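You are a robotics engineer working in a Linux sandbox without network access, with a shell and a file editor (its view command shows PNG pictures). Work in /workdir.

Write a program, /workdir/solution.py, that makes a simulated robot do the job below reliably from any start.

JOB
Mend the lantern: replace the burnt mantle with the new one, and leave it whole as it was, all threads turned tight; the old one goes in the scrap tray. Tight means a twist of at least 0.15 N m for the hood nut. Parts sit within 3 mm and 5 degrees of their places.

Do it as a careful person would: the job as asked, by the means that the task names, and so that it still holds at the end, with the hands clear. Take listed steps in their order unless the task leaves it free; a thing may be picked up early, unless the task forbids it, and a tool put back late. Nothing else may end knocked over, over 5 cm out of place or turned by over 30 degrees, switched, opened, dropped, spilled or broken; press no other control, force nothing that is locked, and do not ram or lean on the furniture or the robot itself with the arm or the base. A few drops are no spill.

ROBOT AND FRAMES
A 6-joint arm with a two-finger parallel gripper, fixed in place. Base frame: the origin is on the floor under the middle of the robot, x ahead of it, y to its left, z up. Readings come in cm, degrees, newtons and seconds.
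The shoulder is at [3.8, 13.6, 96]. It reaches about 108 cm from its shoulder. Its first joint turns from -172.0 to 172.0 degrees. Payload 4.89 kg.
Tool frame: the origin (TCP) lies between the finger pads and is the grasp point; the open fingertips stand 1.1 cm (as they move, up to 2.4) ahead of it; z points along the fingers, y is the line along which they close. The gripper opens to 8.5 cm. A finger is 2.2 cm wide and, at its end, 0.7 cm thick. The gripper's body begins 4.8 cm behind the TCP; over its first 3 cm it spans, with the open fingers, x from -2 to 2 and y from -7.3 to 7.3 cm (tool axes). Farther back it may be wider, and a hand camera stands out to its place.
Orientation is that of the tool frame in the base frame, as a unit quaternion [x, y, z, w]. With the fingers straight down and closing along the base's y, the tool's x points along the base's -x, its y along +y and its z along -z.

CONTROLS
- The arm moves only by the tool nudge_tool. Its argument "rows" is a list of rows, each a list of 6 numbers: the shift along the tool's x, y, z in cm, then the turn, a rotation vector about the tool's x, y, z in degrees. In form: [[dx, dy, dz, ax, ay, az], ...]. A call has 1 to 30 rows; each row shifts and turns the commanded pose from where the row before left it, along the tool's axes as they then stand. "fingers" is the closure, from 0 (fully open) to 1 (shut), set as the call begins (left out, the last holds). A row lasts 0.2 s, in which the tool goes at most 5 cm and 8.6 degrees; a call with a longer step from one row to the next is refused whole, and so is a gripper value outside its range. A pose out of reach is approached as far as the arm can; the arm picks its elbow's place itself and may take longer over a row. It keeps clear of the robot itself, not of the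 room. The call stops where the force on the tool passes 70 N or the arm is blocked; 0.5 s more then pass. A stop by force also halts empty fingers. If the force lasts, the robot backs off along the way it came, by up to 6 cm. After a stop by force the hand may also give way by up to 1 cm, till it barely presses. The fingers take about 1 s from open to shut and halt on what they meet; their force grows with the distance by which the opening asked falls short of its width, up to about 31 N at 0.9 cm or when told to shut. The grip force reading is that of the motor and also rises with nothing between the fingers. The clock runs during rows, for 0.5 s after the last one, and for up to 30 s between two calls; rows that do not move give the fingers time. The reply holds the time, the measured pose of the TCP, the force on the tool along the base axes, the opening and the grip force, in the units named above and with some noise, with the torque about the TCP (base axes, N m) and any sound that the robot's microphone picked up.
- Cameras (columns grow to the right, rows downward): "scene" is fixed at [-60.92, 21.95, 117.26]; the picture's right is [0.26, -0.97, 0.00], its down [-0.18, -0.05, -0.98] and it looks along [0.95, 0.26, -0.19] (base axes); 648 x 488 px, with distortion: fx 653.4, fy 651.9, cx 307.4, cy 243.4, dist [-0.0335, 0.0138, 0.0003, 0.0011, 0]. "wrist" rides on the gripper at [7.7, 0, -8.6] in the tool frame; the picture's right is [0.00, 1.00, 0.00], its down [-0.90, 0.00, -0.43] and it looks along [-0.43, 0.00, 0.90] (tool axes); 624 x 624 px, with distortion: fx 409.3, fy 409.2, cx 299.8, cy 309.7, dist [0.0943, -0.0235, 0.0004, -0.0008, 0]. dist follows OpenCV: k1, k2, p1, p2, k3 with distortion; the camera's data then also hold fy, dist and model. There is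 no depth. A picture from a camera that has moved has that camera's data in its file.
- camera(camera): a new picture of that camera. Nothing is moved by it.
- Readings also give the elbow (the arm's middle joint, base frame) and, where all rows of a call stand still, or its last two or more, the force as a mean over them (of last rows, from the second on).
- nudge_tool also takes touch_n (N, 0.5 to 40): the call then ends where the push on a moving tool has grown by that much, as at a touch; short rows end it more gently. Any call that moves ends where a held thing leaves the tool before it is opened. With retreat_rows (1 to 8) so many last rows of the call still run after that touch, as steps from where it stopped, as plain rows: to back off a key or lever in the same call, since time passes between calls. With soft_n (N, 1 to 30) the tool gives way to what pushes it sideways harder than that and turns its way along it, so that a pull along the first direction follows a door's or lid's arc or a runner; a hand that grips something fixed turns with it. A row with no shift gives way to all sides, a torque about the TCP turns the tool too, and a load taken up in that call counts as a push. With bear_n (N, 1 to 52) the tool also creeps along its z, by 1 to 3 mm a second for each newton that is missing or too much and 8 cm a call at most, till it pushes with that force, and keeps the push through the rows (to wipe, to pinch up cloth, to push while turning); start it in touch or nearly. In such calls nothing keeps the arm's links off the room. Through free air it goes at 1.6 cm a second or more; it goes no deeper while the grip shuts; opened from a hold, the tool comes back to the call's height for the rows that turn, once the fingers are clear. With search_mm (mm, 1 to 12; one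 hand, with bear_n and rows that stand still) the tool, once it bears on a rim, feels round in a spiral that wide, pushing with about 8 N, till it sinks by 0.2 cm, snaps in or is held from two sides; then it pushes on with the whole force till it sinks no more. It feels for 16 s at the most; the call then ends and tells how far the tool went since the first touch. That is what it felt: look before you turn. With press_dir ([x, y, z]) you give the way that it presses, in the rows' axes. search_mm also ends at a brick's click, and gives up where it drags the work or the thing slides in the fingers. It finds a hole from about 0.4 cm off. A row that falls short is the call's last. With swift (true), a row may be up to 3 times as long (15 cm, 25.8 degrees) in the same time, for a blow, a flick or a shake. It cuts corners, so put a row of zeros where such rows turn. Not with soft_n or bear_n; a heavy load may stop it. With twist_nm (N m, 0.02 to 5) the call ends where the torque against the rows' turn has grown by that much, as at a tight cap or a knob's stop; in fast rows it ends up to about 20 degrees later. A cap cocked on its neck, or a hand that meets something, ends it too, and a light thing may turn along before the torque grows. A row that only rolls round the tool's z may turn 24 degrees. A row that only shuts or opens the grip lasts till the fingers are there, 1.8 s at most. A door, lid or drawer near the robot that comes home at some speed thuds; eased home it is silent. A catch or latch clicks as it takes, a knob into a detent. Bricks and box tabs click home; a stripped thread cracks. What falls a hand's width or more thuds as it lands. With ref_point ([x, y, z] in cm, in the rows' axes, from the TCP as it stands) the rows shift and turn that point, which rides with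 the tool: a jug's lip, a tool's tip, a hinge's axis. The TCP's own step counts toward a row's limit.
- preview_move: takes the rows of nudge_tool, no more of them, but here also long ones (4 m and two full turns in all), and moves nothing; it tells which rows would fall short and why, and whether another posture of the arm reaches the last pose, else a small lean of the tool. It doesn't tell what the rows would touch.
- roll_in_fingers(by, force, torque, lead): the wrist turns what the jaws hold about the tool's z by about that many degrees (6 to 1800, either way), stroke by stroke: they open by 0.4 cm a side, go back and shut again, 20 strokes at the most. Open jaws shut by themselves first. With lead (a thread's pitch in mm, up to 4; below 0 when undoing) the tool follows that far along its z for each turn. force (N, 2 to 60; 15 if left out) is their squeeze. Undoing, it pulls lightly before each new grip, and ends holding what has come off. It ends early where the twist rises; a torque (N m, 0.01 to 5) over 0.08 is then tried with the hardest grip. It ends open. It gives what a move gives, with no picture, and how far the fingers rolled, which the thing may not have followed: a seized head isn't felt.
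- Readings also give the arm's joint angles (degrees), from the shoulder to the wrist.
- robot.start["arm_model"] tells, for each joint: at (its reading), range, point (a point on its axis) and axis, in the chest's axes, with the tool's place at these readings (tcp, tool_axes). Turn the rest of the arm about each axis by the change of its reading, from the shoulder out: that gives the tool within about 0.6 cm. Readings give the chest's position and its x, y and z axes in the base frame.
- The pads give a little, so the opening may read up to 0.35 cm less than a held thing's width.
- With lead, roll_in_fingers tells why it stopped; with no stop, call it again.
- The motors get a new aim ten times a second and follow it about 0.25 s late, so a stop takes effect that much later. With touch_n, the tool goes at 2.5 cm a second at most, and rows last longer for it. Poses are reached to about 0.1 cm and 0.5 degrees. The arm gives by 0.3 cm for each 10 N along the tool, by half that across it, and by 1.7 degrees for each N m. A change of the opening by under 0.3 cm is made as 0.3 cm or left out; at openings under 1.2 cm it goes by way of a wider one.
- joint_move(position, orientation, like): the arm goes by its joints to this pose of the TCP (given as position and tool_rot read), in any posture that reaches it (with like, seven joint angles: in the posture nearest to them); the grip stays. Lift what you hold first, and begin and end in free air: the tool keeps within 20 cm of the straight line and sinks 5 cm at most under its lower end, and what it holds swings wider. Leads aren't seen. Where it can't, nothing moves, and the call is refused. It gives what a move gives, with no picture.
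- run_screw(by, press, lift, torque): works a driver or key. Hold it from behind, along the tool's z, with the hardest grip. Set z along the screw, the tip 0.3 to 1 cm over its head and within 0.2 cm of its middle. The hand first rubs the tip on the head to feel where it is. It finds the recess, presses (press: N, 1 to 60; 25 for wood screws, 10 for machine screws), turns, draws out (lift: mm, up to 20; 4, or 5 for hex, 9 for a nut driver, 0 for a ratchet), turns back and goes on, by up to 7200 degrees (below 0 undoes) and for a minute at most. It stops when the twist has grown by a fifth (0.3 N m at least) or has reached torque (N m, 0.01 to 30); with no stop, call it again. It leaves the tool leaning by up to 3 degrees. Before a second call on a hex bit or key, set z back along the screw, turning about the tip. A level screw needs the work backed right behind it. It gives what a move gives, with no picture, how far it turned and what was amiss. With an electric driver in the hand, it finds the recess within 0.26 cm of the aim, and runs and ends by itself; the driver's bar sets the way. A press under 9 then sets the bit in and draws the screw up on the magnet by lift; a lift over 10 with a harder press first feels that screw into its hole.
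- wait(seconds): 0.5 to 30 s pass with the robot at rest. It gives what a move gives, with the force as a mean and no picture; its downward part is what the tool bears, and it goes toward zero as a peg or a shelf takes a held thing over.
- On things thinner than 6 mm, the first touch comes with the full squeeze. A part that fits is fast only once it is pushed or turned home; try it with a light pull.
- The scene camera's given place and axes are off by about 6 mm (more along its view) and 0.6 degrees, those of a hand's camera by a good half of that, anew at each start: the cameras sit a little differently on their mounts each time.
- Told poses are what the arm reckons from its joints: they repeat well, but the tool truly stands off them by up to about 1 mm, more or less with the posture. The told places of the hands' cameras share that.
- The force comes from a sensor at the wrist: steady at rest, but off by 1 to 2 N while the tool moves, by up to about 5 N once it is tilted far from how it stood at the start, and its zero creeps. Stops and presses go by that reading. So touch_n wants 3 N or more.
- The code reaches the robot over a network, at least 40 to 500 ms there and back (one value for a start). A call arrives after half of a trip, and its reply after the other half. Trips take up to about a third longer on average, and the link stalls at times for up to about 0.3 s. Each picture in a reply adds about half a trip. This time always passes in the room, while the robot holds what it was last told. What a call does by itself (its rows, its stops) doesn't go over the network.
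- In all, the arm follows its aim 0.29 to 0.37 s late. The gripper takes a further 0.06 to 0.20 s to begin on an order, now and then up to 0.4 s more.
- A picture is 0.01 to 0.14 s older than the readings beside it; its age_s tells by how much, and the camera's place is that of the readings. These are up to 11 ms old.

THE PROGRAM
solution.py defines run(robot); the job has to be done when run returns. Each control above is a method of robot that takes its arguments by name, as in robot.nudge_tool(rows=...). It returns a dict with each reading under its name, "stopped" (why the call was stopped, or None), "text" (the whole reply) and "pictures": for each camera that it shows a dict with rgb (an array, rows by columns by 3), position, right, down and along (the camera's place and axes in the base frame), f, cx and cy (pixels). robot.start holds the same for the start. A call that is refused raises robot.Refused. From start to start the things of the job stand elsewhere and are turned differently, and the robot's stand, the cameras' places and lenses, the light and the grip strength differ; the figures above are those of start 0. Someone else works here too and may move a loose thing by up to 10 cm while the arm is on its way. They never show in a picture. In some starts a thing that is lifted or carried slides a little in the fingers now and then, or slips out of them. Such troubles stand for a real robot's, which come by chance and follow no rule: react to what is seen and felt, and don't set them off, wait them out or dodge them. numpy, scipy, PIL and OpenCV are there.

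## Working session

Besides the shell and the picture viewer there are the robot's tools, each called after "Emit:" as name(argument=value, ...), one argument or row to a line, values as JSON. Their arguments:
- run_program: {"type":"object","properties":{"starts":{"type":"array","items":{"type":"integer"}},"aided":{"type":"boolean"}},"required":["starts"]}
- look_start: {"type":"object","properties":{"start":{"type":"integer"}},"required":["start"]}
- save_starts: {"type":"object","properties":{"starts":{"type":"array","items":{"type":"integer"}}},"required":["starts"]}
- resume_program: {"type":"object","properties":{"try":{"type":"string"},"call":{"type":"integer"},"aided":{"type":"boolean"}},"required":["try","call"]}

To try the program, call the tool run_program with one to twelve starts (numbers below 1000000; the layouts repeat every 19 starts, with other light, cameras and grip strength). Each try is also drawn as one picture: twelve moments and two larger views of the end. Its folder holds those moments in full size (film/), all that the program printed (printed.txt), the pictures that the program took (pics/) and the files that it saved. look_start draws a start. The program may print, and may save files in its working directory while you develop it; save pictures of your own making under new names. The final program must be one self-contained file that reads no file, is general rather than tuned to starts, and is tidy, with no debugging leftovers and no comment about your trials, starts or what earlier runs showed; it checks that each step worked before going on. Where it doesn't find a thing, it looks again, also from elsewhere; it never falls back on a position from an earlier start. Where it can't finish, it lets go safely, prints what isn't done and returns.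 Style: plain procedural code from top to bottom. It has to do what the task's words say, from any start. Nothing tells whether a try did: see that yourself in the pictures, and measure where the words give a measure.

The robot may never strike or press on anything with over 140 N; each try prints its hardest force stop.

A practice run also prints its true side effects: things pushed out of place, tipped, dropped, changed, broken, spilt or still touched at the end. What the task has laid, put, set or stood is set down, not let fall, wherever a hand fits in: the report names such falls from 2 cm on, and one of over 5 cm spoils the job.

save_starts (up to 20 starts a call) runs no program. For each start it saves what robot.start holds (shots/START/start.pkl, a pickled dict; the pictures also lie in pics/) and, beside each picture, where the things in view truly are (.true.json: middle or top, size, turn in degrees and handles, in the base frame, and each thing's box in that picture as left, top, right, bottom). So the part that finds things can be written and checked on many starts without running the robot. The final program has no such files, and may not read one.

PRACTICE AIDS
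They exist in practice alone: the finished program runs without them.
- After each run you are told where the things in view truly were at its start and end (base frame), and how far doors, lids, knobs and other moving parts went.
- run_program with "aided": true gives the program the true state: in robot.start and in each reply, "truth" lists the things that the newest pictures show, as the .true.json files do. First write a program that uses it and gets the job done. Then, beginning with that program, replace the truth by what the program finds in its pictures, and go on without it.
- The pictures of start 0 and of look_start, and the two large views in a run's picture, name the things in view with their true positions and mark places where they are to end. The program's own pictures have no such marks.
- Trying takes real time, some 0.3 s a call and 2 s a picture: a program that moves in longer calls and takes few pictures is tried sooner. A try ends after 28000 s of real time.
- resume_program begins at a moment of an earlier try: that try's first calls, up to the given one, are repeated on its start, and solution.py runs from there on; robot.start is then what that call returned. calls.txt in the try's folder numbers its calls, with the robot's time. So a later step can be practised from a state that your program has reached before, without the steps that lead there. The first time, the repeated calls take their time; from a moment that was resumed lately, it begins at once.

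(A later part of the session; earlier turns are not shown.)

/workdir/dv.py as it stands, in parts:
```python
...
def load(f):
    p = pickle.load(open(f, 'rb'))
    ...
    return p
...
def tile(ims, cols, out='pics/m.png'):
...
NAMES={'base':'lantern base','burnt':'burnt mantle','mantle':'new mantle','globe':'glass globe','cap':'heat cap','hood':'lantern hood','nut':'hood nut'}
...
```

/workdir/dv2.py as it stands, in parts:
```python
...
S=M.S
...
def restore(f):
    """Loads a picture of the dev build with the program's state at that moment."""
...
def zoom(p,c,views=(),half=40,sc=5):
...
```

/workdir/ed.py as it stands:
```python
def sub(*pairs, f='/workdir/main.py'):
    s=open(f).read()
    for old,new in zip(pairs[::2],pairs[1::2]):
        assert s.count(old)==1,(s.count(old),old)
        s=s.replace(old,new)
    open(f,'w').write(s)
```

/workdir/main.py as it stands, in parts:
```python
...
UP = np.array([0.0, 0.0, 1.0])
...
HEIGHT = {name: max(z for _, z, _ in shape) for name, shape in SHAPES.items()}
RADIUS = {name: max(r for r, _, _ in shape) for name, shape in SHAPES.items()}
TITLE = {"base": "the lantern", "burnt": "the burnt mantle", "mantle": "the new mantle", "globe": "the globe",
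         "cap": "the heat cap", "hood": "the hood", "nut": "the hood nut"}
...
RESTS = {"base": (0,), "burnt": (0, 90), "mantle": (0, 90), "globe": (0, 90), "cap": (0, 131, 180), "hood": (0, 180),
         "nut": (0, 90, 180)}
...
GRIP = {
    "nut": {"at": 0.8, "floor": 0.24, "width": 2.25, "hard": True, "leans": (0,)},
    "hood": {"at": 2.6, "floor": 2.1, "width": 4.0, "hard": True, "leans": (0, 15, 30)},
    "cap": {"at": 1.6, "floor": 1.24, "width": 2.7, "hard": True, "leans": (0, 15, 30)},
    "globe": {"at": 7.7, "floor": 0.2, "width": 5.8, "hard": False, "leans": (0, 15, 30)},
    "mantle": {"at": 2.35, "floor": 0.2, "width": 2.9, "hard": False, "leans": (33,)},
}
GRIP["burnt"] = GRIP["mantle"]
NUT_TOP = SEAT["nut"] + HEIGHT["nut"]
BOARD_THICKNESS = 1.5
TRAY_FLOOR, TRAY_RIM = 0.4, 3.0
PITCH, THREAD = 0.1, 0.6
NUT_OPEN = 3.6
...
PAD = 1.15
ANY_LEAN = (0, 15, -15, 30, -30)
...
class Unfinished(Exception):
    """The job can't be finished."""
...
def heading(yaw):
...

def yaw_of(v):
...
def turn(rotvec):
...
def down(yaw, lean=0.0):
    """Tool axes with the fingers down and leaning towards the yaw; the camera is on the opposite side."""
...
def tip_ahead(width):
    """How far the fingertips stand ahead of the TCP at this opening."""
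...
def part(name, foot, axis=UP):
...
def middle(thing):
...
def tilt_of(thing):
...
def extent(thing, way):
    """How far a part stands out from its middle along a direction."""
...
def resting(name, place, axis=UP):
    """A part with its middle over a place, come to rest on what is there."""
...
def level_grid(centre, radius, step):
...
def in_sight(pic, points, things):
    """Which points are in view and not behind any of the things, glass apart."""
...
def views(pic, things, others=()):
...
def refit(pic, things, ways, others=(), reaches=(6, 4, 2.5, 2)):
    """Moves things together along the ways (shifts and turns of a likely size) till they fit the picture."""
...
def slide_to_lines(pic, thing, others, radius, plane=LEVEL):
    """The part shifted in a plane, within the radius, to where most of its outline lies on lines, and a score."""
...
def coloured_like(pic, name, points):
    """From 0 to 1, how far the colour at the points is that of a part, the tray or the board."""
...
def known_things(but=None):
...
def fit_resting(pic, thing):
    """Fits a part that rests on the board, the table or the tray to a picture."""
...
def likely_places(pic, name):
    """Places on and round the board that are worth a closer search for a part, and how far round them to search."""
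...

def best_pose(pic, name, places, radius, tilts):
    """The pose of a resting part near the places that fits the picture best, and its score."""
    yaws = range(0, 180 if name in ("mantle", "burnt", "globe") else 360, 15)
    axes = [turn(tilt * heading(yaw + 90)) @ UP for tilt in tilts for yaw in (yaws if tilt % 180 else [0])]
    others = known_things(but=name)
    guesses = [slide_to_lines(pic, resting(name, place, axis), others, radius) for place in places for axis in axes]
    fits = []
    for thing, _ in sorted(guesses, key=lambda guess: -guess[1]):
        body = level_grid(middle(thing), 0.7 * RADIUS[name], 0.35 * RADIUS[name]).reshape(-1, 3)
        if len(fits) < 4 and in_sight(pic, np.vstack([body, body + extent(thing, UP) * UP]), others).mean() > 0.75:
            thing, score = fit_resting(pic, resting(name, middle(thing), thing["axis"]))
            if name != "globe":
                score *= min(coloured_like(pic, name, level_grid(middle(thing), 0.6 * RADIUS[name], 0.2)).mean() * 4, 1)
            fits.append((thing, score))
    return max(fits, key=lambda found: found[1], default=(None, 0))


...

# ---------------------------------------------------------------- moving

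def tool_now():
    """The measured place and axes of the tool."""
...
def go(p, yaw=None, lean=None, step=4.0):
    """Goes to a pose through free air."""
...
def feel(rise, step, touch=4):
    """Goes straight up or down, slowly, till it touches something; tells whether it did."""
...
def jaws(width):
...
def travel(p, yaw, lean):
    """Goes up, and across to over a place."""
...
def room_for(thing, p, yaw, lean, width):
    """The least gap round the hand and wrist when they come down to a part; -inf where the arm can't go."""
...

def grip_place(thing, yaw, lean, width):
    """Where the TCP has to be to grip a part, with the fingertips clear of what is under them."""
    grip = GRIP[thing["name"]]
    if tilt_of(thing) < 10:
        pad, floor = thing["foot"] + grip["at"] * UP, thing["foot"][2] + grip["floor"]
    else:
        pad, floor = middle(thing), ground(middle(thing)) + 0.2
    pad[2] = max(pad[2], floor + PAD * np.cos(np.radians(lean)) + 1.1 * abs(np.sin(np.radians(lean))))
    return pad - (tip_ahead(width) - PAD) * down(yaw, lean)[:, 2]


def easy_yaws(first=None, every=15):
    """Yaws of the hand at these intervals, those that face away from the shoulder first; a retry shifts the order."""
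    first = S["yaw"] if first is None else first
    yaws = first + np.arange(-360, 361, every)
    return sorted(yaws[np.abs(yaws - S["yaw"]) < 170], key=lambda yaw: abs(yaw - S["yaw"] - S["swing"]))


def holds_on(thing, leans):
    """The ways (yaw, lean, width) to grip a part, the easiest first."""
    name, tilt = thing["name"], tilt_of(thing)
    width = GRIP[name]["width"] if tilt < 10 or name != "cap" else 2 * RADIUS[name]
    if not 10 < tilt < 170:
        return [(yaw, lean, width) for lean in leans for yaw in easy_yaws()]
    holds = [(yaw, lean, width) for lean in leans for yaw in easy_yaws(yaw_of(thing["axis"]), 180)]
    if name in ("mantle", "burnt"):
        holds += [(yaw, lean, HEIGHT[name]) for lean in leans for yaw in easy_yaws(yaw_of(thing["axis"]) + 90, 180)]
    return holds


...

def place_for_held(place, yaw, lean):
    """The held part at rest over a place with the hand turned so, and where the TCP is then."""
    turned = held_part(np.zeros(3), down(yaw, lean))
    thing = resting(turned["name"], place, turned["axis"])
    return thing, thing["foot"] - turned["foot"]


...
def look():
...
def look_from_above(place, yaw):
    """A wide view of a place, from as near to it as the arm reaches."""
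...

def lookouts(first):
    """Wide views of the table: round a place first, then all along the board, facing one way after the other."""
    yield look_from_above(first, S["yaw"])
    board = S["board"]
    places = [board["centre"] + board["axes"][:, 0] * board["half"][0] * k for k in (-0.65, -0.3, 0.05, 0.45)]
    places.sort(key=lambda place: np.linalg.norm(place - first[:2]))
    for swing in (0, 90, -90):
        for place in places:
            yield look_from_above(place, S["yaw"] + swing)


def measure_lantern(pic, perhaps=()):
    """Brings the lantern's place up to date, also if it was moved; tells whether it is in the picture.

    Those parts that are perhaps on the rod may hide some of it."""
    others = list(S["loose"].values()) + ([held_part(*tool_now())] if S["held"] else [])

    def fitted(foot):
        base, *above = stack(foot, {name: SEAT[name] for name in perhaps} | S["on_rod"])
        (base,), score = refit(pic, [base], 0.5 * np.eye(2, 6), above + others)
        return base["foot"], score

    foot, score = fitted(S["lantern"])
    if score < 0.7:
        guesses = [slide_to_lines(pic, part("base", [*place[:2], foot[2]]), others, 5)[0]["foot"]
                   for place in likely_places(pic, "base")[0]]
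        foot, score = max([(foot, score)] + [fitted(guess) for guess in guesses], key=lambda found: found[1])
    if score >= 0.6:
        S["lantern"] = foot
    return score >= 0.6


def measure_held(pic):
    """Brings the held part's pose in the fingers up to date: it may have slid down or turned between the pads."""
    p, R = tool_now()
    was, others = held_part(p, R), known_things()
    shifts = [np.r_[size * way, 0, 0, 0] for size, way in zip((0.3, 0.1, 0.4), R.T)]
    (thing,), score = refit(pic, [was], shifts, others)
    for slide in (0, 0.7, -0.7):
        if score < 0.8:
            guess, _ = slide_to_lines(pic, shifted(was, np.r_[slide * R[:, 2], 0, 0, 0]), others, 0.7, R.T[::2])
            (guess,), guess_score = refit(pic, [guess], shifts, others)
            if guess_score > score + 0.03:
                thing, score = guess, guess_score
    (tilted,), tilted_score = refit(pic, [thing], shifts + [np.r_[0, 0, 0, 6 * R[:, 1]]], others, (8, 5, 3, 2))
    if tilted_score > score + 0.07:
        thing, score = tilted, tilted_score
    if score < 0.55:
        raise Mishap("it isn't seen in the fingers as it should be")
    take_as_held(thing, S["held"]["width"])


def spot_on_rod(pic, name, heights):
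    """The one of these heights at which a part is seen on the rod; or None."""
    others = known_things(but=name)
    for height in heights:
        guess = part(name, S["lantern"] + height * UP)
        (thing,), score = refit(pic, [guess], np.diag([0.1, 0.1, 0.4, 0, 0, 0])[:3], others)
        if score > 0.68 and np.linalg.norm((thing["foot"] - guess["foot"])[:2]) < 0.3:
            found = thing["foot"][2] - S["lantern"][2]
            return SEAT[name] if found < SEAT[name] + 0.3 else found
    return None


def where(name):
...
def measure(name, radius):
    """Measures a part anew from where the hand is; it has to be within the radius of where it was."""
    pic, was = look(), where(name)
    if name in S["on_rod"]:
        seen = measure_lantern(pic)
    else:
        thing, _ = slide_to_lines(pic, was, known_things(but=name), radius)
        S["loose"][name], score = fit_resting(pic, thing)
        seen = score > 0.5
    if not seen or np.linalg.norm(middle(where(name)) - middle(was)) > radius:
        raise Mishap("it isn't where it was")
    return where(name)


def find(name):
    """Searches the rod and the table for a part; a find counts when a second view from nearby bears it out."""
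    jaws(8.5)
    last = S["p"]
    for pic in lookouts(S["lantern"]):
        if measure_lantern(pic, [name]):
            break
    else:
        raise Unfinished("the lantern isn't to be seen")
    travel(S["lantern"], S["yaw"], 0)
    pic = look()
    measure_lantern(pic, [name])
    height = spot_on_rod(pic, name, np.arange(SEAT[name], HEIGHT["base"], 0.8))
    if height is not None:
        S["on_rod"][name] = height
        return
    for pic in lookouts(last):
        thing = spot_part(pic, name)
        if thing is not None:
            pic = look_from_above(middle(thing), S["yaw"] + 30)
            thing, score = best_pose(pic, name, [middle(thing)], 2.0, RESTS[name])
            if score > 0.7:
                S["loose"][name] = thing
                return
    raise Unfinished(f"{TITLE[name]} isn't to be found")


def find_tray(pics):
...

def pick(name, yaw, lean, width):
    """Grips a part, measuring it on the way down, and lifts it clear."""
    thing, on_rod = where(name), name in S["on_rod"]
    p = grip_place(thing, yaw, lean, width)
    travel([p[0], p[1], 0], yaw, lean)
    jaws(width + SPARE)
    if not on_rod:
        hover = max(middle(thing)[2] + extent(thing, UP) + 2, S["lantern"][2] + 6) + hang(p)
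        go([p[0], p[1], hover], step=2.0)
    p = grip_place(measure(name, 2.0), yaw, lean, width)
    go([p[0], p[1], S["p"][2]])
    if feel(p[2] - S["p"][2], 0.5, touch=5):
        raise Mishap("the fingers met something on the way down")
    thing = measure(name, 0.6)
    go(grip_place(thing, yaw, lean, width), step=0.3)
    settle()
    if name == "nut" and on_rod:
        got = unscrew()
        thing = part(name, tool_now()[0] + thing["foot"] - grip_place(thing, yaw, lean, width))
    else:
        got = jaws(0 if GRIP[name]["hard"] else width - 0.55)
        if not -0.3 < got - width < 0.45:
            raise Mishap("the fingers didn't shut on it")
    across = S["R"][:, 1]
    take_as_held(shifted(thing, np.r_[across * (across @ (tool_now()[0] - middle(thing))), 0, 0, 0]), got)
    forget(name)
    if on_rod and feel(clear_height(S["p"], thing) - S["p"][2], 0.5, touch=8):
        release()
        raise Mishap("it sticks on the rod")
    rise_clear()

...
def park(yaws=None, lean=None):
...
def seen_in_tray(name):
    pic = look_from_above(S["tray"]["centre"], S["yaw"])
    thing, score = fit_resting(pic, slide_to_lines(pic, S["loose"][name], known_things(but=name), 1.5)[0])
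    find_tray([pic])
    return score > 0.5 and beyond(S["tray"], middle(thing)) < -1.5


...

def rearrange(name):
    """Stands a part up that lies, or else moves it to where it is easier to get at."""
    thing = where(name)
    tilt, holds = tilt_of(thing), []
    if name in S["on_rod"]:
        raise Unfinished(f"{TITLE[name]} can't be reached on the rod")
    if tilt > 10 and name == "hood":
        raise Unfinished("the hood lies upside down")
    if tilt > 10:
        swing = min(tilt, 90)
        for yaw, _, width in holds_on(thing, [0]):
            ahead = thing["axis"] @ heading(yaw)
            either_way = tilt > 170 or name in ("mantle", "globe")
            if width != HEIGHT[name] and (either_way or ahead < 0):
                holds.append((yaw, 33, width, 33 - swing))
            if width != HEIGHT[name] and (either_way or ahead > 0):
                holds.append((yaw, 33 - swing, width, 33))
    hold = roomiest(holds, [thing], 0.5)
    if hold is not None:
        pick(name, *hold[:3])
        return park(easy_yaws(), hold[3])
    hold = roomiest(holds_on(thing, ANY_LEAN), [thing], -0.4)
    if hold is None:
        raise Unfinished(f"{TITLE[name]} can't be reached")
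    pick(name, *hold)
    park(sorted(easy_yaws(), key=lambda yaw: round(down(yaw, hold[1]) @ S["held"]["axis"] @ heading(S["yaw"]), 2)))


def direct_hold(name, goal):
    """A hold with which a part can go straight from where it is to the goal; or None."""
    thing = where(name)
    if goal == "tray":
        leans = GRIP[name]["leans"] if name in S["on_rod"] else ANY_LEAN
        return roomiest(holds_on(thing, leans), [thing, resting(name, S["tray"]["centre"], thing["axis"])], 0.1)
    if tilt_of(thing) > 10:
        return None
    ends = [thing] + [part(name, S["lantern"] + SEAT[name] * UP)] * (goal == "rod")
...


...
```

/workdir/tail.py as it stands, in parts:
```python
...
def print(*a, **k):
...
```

View /workdir/pics/m.png

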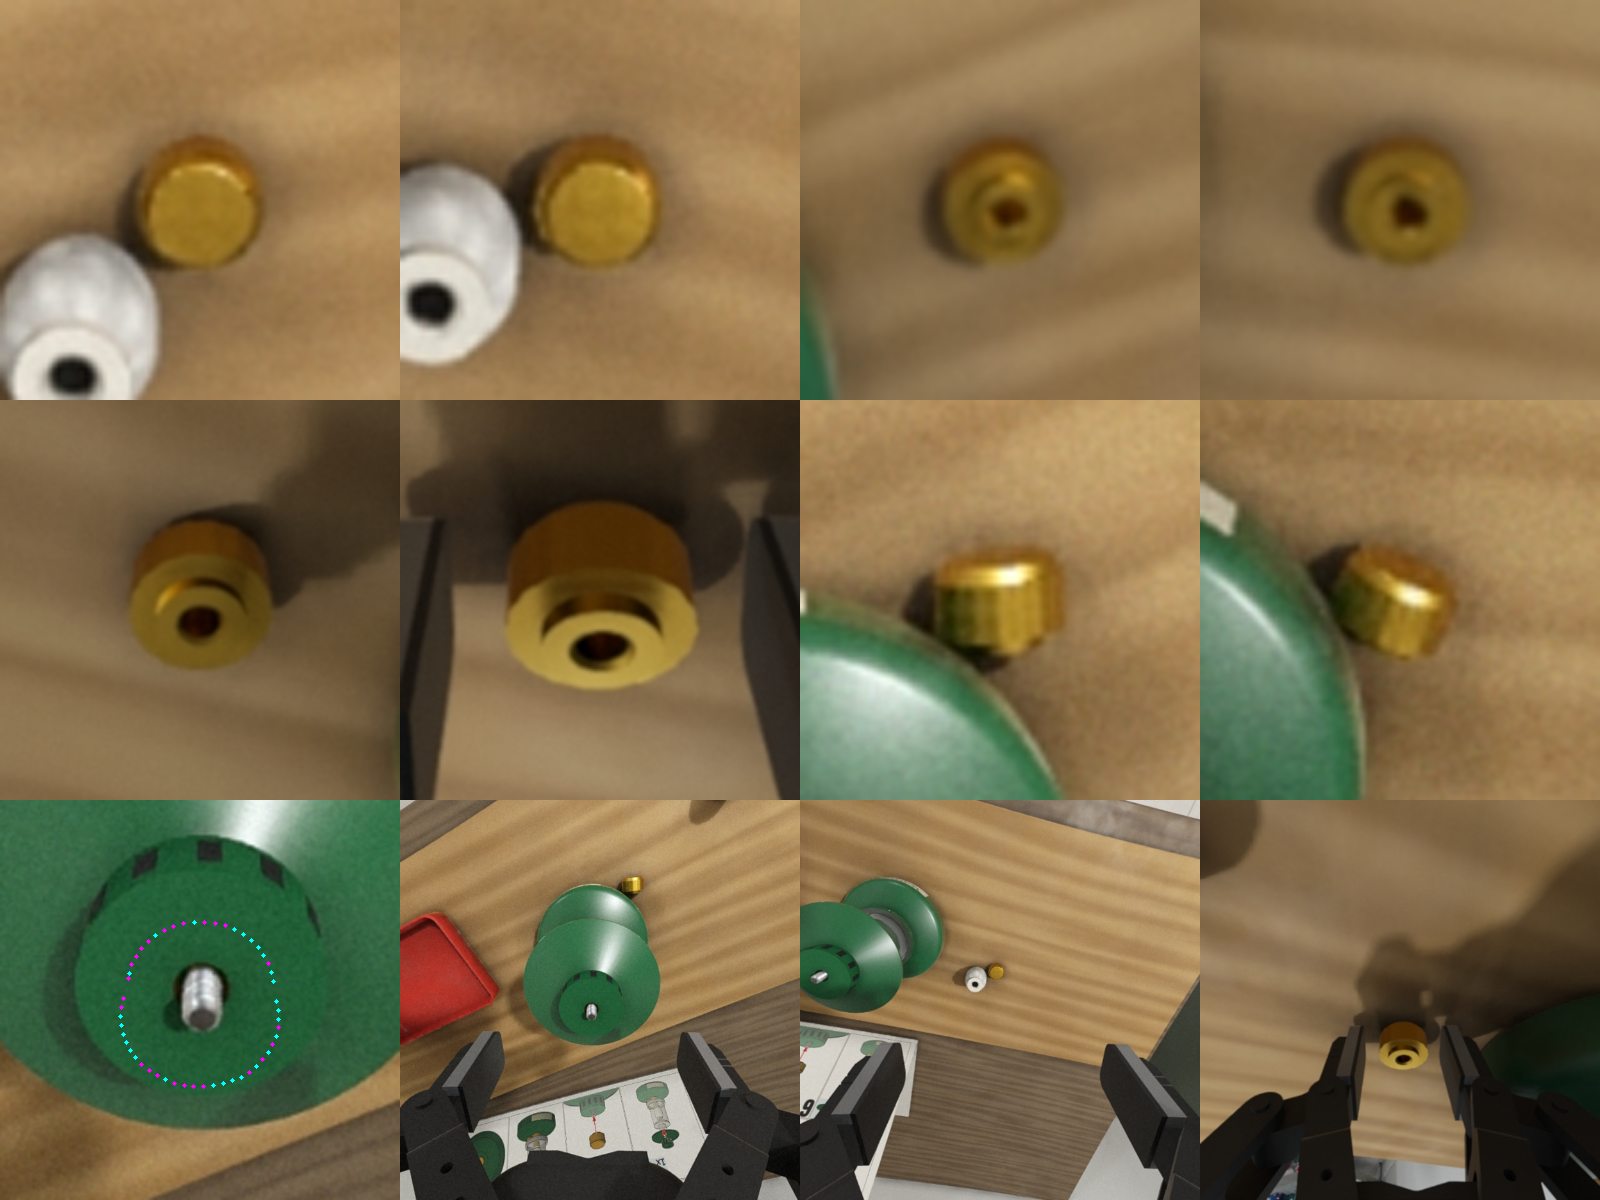

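```bash
cd /workdir; cat > t12.py <<'E'
from dv2 import *
ims=[]
for f in ('runs/017_start5/009.pkl','runs/016_start8/033.pkl','runs/016_start6/028.pkl','runs/017_start2/013.pkl'):
    p=restore(f); mag=np.sqrt(p['edge'][...,0]+p['edge'][...,2])
    fl=cv2.medianBlur(np.clip(mag*100,0,255).astype(np.uint8),21)/100
    print(f,np.percentile(fl,[10,50,75,90,97]))
    ims.append(np.dstack([np.clip(mag*200,0,255).astype(np.uint8)]*3)[60:524,80:544]); 
    ims.append(cv2.applyColorMap(np.clip(fl*255,0,255).astype(np.uint8),cv2.COLORMAP_JET)[60:524,80:544,::-1])
tile(ims[::2]+ims[1::2],4)
E
python t12.py
```

```text
runs/017_start5/009.pkl [0.24 0.43 0.58 0.75 1.19]
runs/016_start8/033.pkl [0.12 0.24 0.37 0.66 1.32]
runs/016_start6/028.pkl [0.22 0.37 0.54 0.86 1.25]
runs/017_start2/013.pkl [0.09 0.17 0.31 0.45 0.79]
```

View /workdir/pics/m.png

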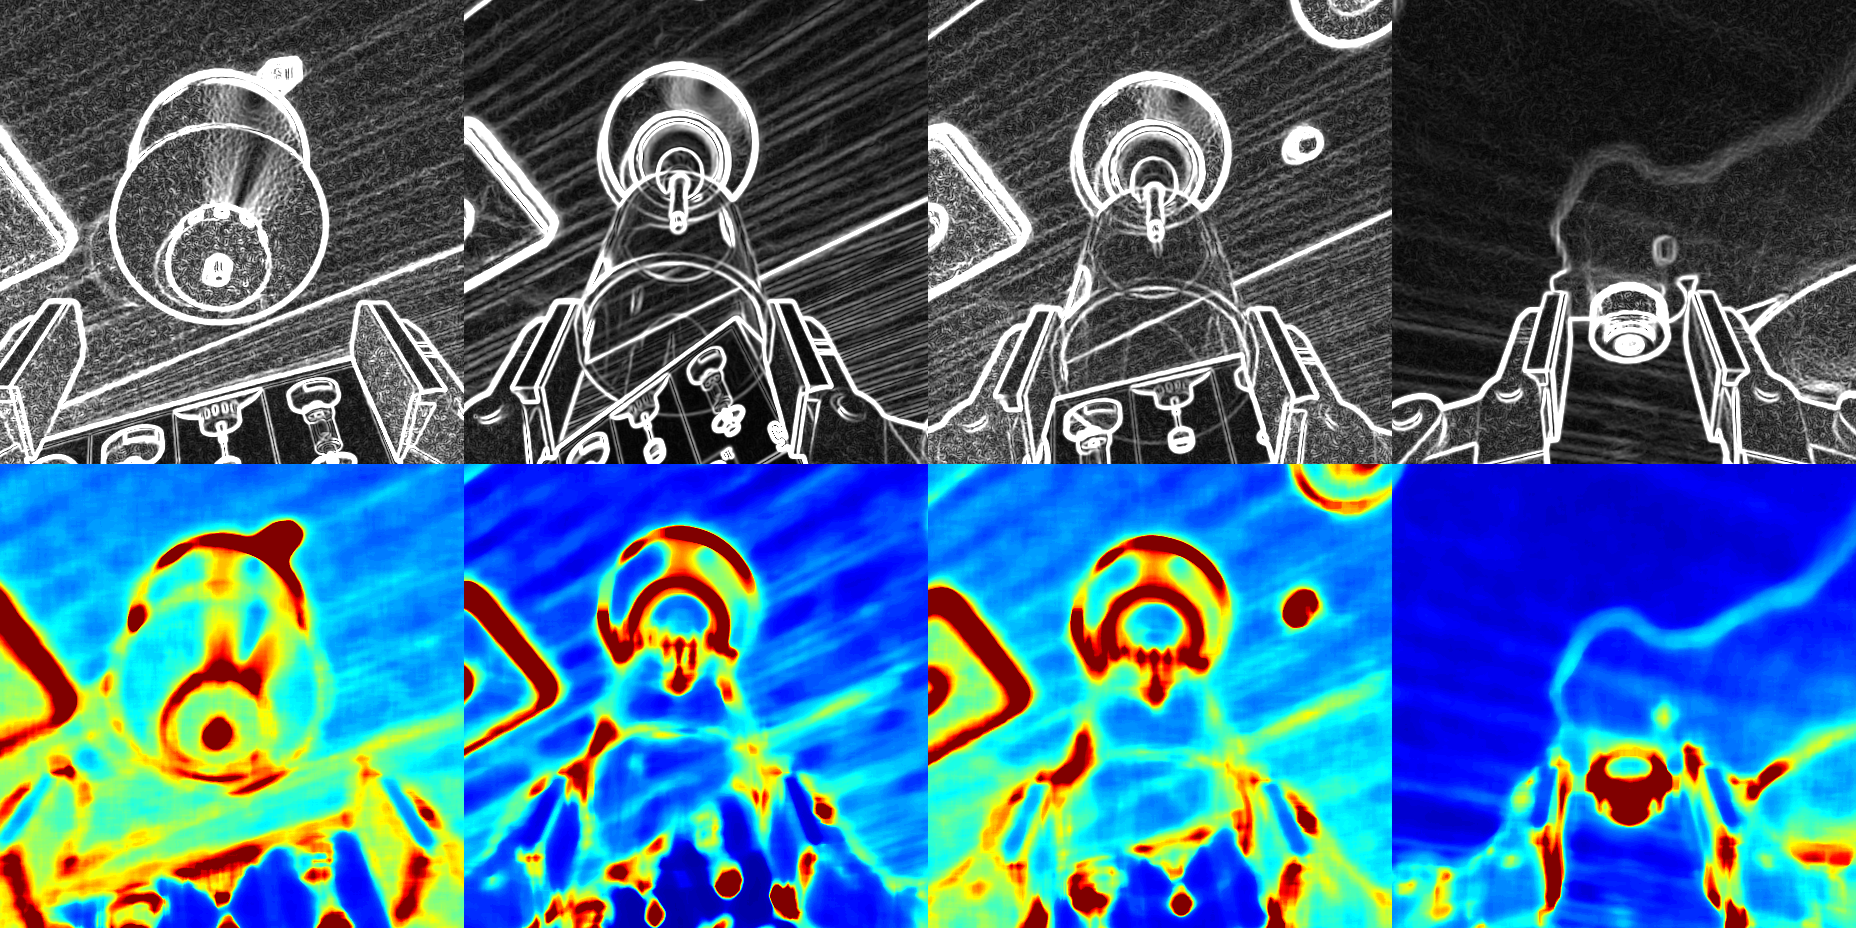

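```bash
cd /workdir; python - <<'E'
from ed import sub
sub('''    pic["edge"] = np.dstack([(gx * gx).sum(2), 2 * (gx * gy).sum(2), (gy * gy).sum(2)]) / 0.03 ** 2
''','''    edge = np.dstack([(gx * gx).sum(2), 2 * (gx * gy).sum(2), (gy * gy).sum(2)]) / 0.03 ** 2
    grain = cv2.medianBlur(np.minimum(100 * np.sqrt(edge[..., 0] + edge[..., 2]), 55).astype(np.uint8), 41) / 100
    pic["edge"] = (edge - 1.0 * grain[..., None] ** 2 * [1, 0, 1]).astype(np.float32)
''')
E
cat > t15.py <<'E'
import sys,types,collections
src=open('main.py').read()
for a,b in zip(sys.argv[1::2],sys.argv[2::2]):
    assert a in src; src=src.replace(a,b)
m=types.ModuleType('main'); exec(src,m.__dict__); sys.modules['main']=m
from dv2 import *
rng=np.random.default_rng(0)
T=collections.defaultdict(list);F=collections.defaultdict(list)
fs=sorted(glob.glob('runs/016_*/*.pkl'))+sorted(glob.glob('runs/015_start3/0[0-4]*.pkl'))+sorted(glob.glob('runs/017_start[15]/*.pkl'))
for f in fs:
    d=load(f)
    if 'board' not in d['S']: continue
    p=restore(f); P,R=M.tool_now()
    th={n:M.part(n,np.array(p['T'][N]['centre'])-M.HEIGHT[n]/2*M.UP) for n,N in NAMES.items() if N in p['T'] and p['T'][N]['tilt']<5}
    if 'base' not in th: th['base']=M.part('base',S['lantern'])
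    for n,t in th.items():
        oth=[o for o in th.values() if o is not t]
        if np.linalg.norm((t['foot']-P)[:2])>9: continue
        on=np.linalg.norm((t['foot']-th['base']['foot'])[:2])<1
        held=S['held'] and S['held']['name']==n
        if on and n!='base' and not held and any(o['foot'][2]>t['foot'][2]+(0 if n!='globe' else 3) and np.linalg.norm((o['foot']-t['foot'])[:2])<1 or (o['name']=='globe' and n in('mantle','burnt') and np.linalg.norm((o['foot']-t['foot'])[:2])<1) for o in oth): continue
        k=n+('/held' if held else '/rod' if on else '/low' if P[2]-t['foot'][2]<M.HEIGHT[n]+2 else '')
        (q,),s=M.refit(p,[t],np.diag([.3,.3,.1,0,0,0])[:3],oth); T[k].append(s)
        for _ in range(2):
            a=rng.uniform(0,360); g=M.part(n,t['foot']+M.heading(a)*(M.RADIUS[n]*0.7+rng.uniform(0.5,3)))
            (q,),s=M.refit(p,[g],np.diag([.3,.3,.1,0,0,0])[:3],oth); F[k].append(s)
for k in sorted(T): print('%-12s n=%3d true min %.2f p20 %.2f med %.2f | false med %.2f p90 %.2f max %.2f'%(k,len(T[k]),min(T[k]),*np.percentile(T[k],[20,50]),*np.percentile(F[k],[50,90,100])))
E
export OMP_NUM_THREADS=1; python t15.py '1.0 * grain' '0 * grain' > /tmp/o1 & python t15.py > /tmp/o2; wait; paste <(cut -c1-90 /tmp/o1) <(cut -c19- /tmp/o2)
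```

```text
base/rod     n= 98 true min 0.70 p20 0.86 med 0.92 | false med 0.19 p90 0.32 max 0.68	 true min 0.69 p20 0.82 med 0.91 | false med 0.10 p90 0.18 max 0.59
burnt        n=  8 true min 0.92 p20 0.93 med 0.95 | false med 0.36 p90 0.57 max 0.70	 true min 0.92 p20 0.93 med 0.95 | false med 0.16 p90 0.27 max 0.44
burnt/rod    n=  8 true min 0.85 p20 0.86 med 0.87 | false med 0.31 p90 0.53 max 0.60	 true min 0.76 p20 0.80 med 0.85 | false med 0.18 p90 0.31 max 0.40
cap          n=  8 true min 0.90 p20 0.94 med 0.97 | false med 0.09 p90 0.17 max 0.27	 true min 0.82 p20 0.92 med 0.95 | false med 0.06 p90 0.10 max 0.13
cap/held     n=  4 true min 0.79 p20 0.79 med 0.79 | false med 0.23 p90 0.41 max 0.41	 true min 0.75 p20 0.76 med 0.77 | false med 0.17 p90 0.24 max 0.27
cap/low      n=  4 true min 0.74 p20 0.75 med 0.76 | false med 0.10 p90 0.19 max 0.20	 true min 0.70 p20 0.73 med 0.75 | false med 0.05 p90 0.11 max 0.14
cap/rod      n= 12 true min 0.75 p20 0.80 med 0.90 | false med 0.20 p90 0.30 max 0.32	 true min 0.74 p20 0.77 med 0.88 | false med 0.11 p90 0.15 max 0.22
globe        n=  9 true min 0.87 p20 0.90 med 0.94 | false med 0.24 p90 0.41 max 0.45	 true min 0.86 p20 0.87 med 0.93 | false med 0.10 p90 0.14 max 0.17
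globe/held   n=  5 true min 0.71 p20 0.72 med 0.73 | false med 0.30 p90 0.47 max 0.48	 true min 0.63 p20 0.64 med 0.64 | false med 0.18 p90 0.23 max 0.23
globe/low    n=  4 true min 0.77 p20 0.80 med 0.83 | false med 0.24 p90 0.38 max 0.48	 true min 0.72 p20 0.76 med 0.78 | false med 0.09 p90 0.12 max 0.15
globe/rod    n= 12 true min 0.74 p20 0.78 med 0.86 | false med 0.34 p90 0.49 max 0.51	 true min 0.67 p20 0.72 med 0.79 | false med 0.18 p90 0.21 max 0.29
hood         n=  8 true min 0.95 p20 0.95 med 0.96 | false med 0.11 p90 0.20 max 0.23	 true min 0.95 p20 0.95 med 0.96 | false med 0.05 p90 0.09 max 0.10
hood/held    n=  4 true min 0.84 p20 0.87 med 0.89 | false med 0.26 p90 0.34 max 0.36	 true min 0.82 p20 0.83 med 0.84 | false med 0.14 p90 0.17 max 0.18
hood/low     n=  4 true min 0.94 p20 0.94 med 0.95 | false med 0.13 p90 0.21 max 0.26	 true min 0.91 p20 0.93 med 0.94 | false med 0.07 p90 0.09 max 0.11
hood/rod     n= 25 true min 0.87 p20 0.89 med 0.91 | false med 0.28 p90 0.50 max 0.62	 true min 0.83 p20 0.88 med 0.90 | false med 0.14 p90 0.23 max 0.25
mantle       n= 11 true min 0.90 p20 0.91 med 0.94 | false med 0.18 p90 0.29 max 0.40	 true min 0.78 p20 0.79 med 0.87 | false med 0.11 p90 0.26 max 0.29
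mantle/held  n=  7 true min 0.81 p20 0.84 med 0.85 | false med 0.30 p90 0.40 max 0.40	 true min 0.79 p20 0.79 med 0.82 | false med 0.24 p90 0.32 max 0.39
mantle/low   n=  6 true min 0.85 p20 0.86 med 0.89 | false med 0.32 p90 0.43 max 0.47	 true min 0.85 p20 0.86 med 0.89 | false med 0.21 p90 0.26 max 0.36
mantle/rod   n=  4 true min 0.84 p20 0.85 med 0.86 | false med 0.27 p90 0.33 max 0.38	 true min 0.75 p20 0.78 med 0.81 | false med 0.18 p90 0.25 max 0.25
nut          n= 13 true min 0.75 p20 0.85 med 0.93 | false med 0.15 p90 0.30 max 0.45	 true min 0.75 p20 0.85 med 0.93 | false med 0.12 p90 0.23 max 0.25
nut/held     n=  3 true min 1.00 p20 1.00 med 1.00 | false med 0.27 p90 0.36 max 0.36	 true min 1.00 p20 1.00 med 1.00 | false med 0.20 p90 0.30 max 0.30
nut/low      n=  3 true min 0.95 p20 0.97 med 0.98 | false med 0.26 p90 0.52 max 0.61	 true min 0.95 p20 0.97 med 0.98 | false med 0.19 p90 0.35 max 0.41
nut/rod      n= 12 true min 0.96 p20 0.96 med 0.98 | false med 0.44 p90 0.62 max 0.71	 true min 0.96 p20 0.96 med 0.98 | false med 0.28 p90 0.43 max 0.44
```

```bash
cd /workdir; python - <<'E'
from ed import sub
s=open('main.py').read()
def between(a,b):
    i=s.index(a); return s[i:s.index(b,i)]
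sub('edge - 1.0 * grain','edge - grain',
between('def best_pose(','# ---------------------------------------------------------------- moving'),
'''def colour_score(pic, thing):
    """From 0 to 1, how far the picture has a part's colour where the part is supposed to be."""
    if thing["name"] == "globe":
        return 1.0
    return min(4 * coloured_like(pic, thing["name"], level_grid(middle(thing), 0.6 * RADIUS[thing["name"]], 0.2)).mean(), 1)


def best_pose(pic, name, places, radius):
    """The pose of a resting part near the places that fits the picture best, and its score."""
    yaws = range(0, 180 if name in EITHER_WAY_UP else 360, 15)
    others, best, best_score = known_things(but=name), None, 0
    for tilt in RESTS[name]:
        axes = [turn(tilt * heading(yaw + 90)) @ UP for yaw in (yaws if tilt % 180 else [0])]
        guesses = [slide_to_lines(pic, resting(name, place, axis), others, radius) for place in places for axis in axes]
        guesses = [thing for thing, _ in sorted(guesses, key=lambda guess: -guess[1]) if in_full_sight(pic, thing, others)]
        for thing in guesses[:3]:
            thing, score = fit_resting(pic, resting(name, middle(thing), thing["axis"]))
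            score *= colour_score(pic, thing)
            if score > best_score:
                best, best_score = thing, score
    return best, best_score


def in_full_sight(pic, thing, others):
    body = level_grid(middle(thing), 0.7 * RADIUS[thing["name"]], 0.35 * RADIUS[thing["name"]]).reshape(-1, 3)
    return in_sight(pic, np.vstack([body, body + extent(thing, UP) * UP]), others).mean() > 0.7


def spot_part(pic, name):
    """A part that stands or lies anywhere in the picture; or None."""
    thing, score = best_pose(pic, name, *likely_places(pic, name))
    return thing if score > FOUND else None


''',
'''GRIP["burnt"] = GRIP["mantle"]
''','''GRIP["burnt"] = GRIP["mantle"]
EITHER_WAY_UP = ("burnt", "mantle", "globe")
# Shares of an outline on lines that confirm a part where it is expected, and that count as a find in a search.
SEEN, FOUND = 0.5, 0.62
''',
between('def grip_place(','def easy_yaws('),
'''def tips_below(lean):
    """How far the corners of the fingertips reach below the middle of the pads."""
    return PAD * np.cos(np.radians(lean)) + 1.1 * abs(np.sin(np.radians(lean)))


def grip_place(thing, yaw, lean, width, offset):
    """Where the TCP has to be to grip a part, with the fingertips clear of what is under them."""
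    grip = GRIP[thing["name"]]
    if tilt_of(thing) < 10:
        pad, floor = thing["foot"] + grip["at"] * UP, thing["foot"][2] + grip["floor"]
    else:
        pad, floor = middle(thing), middle(thing)[2] - extent(thing, -UP) + 0.2
    pad[2] = max(pad[2], floor + tips_below(lean))
    return pad + offset * heading(yaw) - (tip_ahead(width) - PAD) * down(yaw, lean)[:, 2]


''',
between('def holds_on(','def place_for_held('),
'''def holds_on(thing, leans, offsets=(0,)):
    """The ways (yaw, lean, width, offset along the yaw) to grip a part, the easiest first."""
    name, tilt = thing["name"], tilt_of(thing)
    width = GRIP[name]["width"] if tilt < 10 or name != "cap" else 2 * RADIUS[name]
    if not 10 < tilt < 170:
        ways = [(yaw, width) for yaw in easy_yaws()]
    else:
        along = yaw_of(thing["axis"])
        ways = [(yaw, width) for yaw in easy_yaws(along, 180)]
        if name in ("mantle", "burnt"):
            ways += [(yaw, HEIGHT[name]) for yaw in easy_yaws(along + 90, 180)]
        if name == "nut":
            ways += [(yaw, 2 * extent(thing, heading(yaw + 90))) for yaw in easy_yaws(along + 15, 30)]
    return [(yaw, lean, width, offset) for offset in offsets for lean in leans for yaw, width in ways]


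def roomiest(holds, things, least):
    """The first hold with ample room at all the things, else the one with most, if that is the least needed."""
    best, most = None, least
    for hold in holds:
        room = min(room_for(thing, grip_place(thing, *hold), *hold[:3]) for thing in things)
        if room > 1.0:
            return hold
        if room > most + 0.02:
            best, most = hold, room
    return best


''',
'''    if score < 0.7:
        guesses''','''    if score < FOUND:
        guesses''',
'''    if score >= 0.6:
        S["lantern"] = foot
    return score >= 0.6
''','''    if score > SEEN:
        S["lantern"] = foot
    return score > SEEN
''',
'''    if score < 0.55:
''','''    if score < SEEN:
''',
'''        if score > 0.68 and np.linalg.norm''','''        if score * (colour_score(pic, thing) if name == "nut" else 1) > SEEN + 0.05 and np.linalg.norm''',
'''        seen = score > 0.5
''','''        seen = score > SEEN
''',
'''    return score > 0.5 and beyond''','''    return score > SEEN and beyond''',
between('''        thing = spot_part(pic, name)
        if thing is not None:
            pic = look_from_above''','''    raise Unfinished(f"{TITLE[name]} isn't to be found")'''),
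'''        thing = spot_part(pic, name)
        if thing is None:
            continue
        thing, score = best_pose(look_from_above(middle(thing), S["yaw"] + 30), name, [middle(thing)], 2.0)
        if score > SEEN:
            thing, score = best_pose(look_closely(thing), name, [middle(thing)], 1.5)
        if score > FOUND:
            S["loose"][name] = thing
            return
''',
'''def lookouts(first):
''','''def look_closely(thing):
    """A view of a part from as near as there is room for the hand."""
    for rise in (5, 9, 14):
        p = middle(thing) + (extent(thing, UP) + rise) * UP
        for lean, yaw in ((lean, yaw) for lean in (0, 20) for yaw in easy_yaws(every=30)):
            if room_for(thing, p, yaw, lean, 8.5) > 1.5:
                travel(p * [1, 1, 0], yaw, lean)
                feel(p[2] - S["p"][2], 0.5)
                return look()
    return look_from_above(middle(thing), yaw_of(S["lantern"] - middle(thing)))


def lookouts(first):
''',
'''def pick(name, yaw, lean, width):
    """Grips a part, measuring it on the way down, and lifts it clear."""
    thing, on_rod = where(name), name in S["on_rod"]
    p = grip_place(thing, yaw, lean, width)
''','''def pick(name, hold):
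    """Grips a part, measuring it on the way down, and lifts it clear."""
    thing, on_rod, (yaw, lean, width, _) = where(name), name in S["on_rod"], hold
    p = grip_place(thing, *hold)
''',
'grip_place(measure(name, 2.0), yaw, lean, width)','grip_place(measure(name, 2.0), *hold)',
'go(grip_place(thing, yaw, lean, width), step=0.3)','go(grip_place(thing, *hold), step=0.3)',
'''thing["foot"] - grip_place(thing, yaw, lean, width))''','''thing["foot"] - grip_place(thing, *hold))''',
'''        got = jaws(0 if GRIP[name]["hard"] else width - 0.55)
        if not -0.3 < got - width < 0.45:
''','''        asked = 0 if GRIP[name]["hard"] else width - 0.55
        got = jaws(asked)
        if not max(asked + 0.25, 0.55 * width) < got < width + 0.45:
''',
between('def rearrange(','def direct_hold('),
'''def righting_holds(thing):
    """Holds with which a part that isn't upright can be turned towards it, each with the lean to set it down."""
    tilt, holds = tilt_of(thing), {}
    swing = min(tilt, 90)
    for yaw, _, width, _ in holds_on(thing, [0]):
        ahead = thing["axis"] @ heading(yaw)
        if abs(thing["axis"] @ heading(yaw + 90)) > 0.1:
            continue
        for side, lean, after in ((-1, 33, 33 - swing), (1, 33 - swing, 33)):
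            if tilt > 170 or thing["name"] in EITHER_WAY_UP or side * ahead > 0:
                offset = side * max(tips_below(after) + 0.2 - extent(thing, -side * heading(yaw)), 0)
                holds[yaw, lean, width, offset] = after
    return holds


def rearrange(name):
    """Stands a part up that lies, or else moves it to where it is easier to get at."""
    thing = where(name)
    if name in S["on_rod"]:
        raise Unfinished(f"{TITLE[name]} can't be reached on the rod")
    if tilt_of(thing) > 10 and name == "hood":
        raise Unfinished("the hood lies upside down")
    holds = righting_holds(thing) if tilt_of(thing) > 10 else {}
    hold = roomiest(holds, [thing], 0.5)
    if hold is not None:
        pick(name, hold)
        return park(easy_yaws(), holds[hold])
    hold = roomiest(holds_on(thing, ANY_LEAN, (0, -0.6, 0.6)), [thing], -0.3)
    if hold is None:
        raise Unfinished(f"{TITLE[name]} can't be reached")
    pick(name, hold)
    park(sorted(easy_yaws(), key=lambda yaw: round(down(yaw, hold[1]) @ S["held"]["axis"] @ heading(S["yaw"]), 2)))


''',
'pick(name, *hold)','pick(name, hold)',
)
E
cat > t16.py <<'E'
from dv2 import *
import sys
# pose classes on saved pictures
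for r,n,name in ((1,10,'nut'),(1,11,'nut'),(2,10,'nut'),(2,11,'nut'),(2,12,'nut'),(2,13,'nut'),(5,14,'nut'),(5,15,'nut')):
    p=restore(f'runs/017_start{r}/{n:03d}.pkl'); T=p['T'][NAMES[name]]; c=np.array(T['centre']); S['swing']=0
    out=[]
    R0=M.RESTS[name]
    for t in R0:
        M.RESTS[name]=(t,); th,s=M.best_pose(p,name,[c+[.3,.3,0]],1.5); out.append('%d:%.2f'%(t,s))
    M.RESTS[name]=R0
    th,s=M.best_pose(p,name,[c+[.3,.3,0]],1.5)
    S['loose'][name]=th; t0=time.time()
    h=M.roomiest(M.righting_holds(th),[th],0.5); h2=M.roomiest(M.holds_on(th,M.ANY_LEAN,(0,-.6,.6)),[th],-.3)
    print(r,n,T['tilt'],out,h and np.array(h),h2 and (np.array(h2),round(M.room_for(th,M.grip_place(th,*h2),*h2[:3]),2)),round(time.time()-t0,1))
E
python t16.py
```

```text
1 10 0 ['0:0.95', '90:0.88', '180:0.55'] None (array([28.21,  0.  ,  2.25,  0.  ]), np.float64(1.15)) 0.0
1 11 0 ['0:0.75', '90:0.84', '180:0.49'] None (array([44.62,  0.  ,  2.38, -0.6 ]), np.float64(1.03)) 0.1
2 10 180 ['0:0.90', '90:0.86', '180:0.85'] None (array([51.04, 15.  ,  2.25,  0.  ]), np.float64(1.47)) 0.0
2 11 180 ['0:0.95', '90:0.87', '180:0.79'] None (array([51.04, 15.  ,  2.25,  0.  ]), np.float64(1.48)) 0.0
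2 12 180 ['0:0.96', '90:0.74', '180:0.71'] None (array([51.04, 15.  ,  2.25,  0.  ]), np.float64(1.46)) 0.0
2 13 180 ['0:0.76', '90:0.46', '180:0.81'] [66.04 33.    2.25 -0.56] (array([51.04, 15.  ,  2.25,  0.  ]), np.float64(1.44)) 0.0
5 14 90 ['0:0.60', '90:0.90', '180:0.52'] None (array([28.9 , 15.  ,  2.38, -0.6 ]), np.float64(0.95)) 0.4
5 15 90 ['0:0.60', '90:0.93', '180:0.55'] None (array([27.99, 15.  ,  2.38, -0.6 ]), np.float64(0.89)) 0.4
```

```bash
cd /workdir; cat > t12.py <<'E'
from dv2 import *
ims=[]
for r,n,h in ((2,12,40),(2,13,60),(2,11,25),(1,11,25)):
    p=restore(f'runs/017_start{r}/{n:03d}.pkl'); c=np.array(p['T']['hood nut']['centre'])
    for t in (0,180,90):
        M.RESTS['nut']=(t,); th,s=M.best_pose(p,'nut',[c],1.5)
        ims.append(zoom(p,c,M.views(p,[th]),half=h,sc=200/h))
tile(ims[0::3]+ims[1::3]+ims[2::3],4)
E
python t12.py
```

```text
(no output)
```

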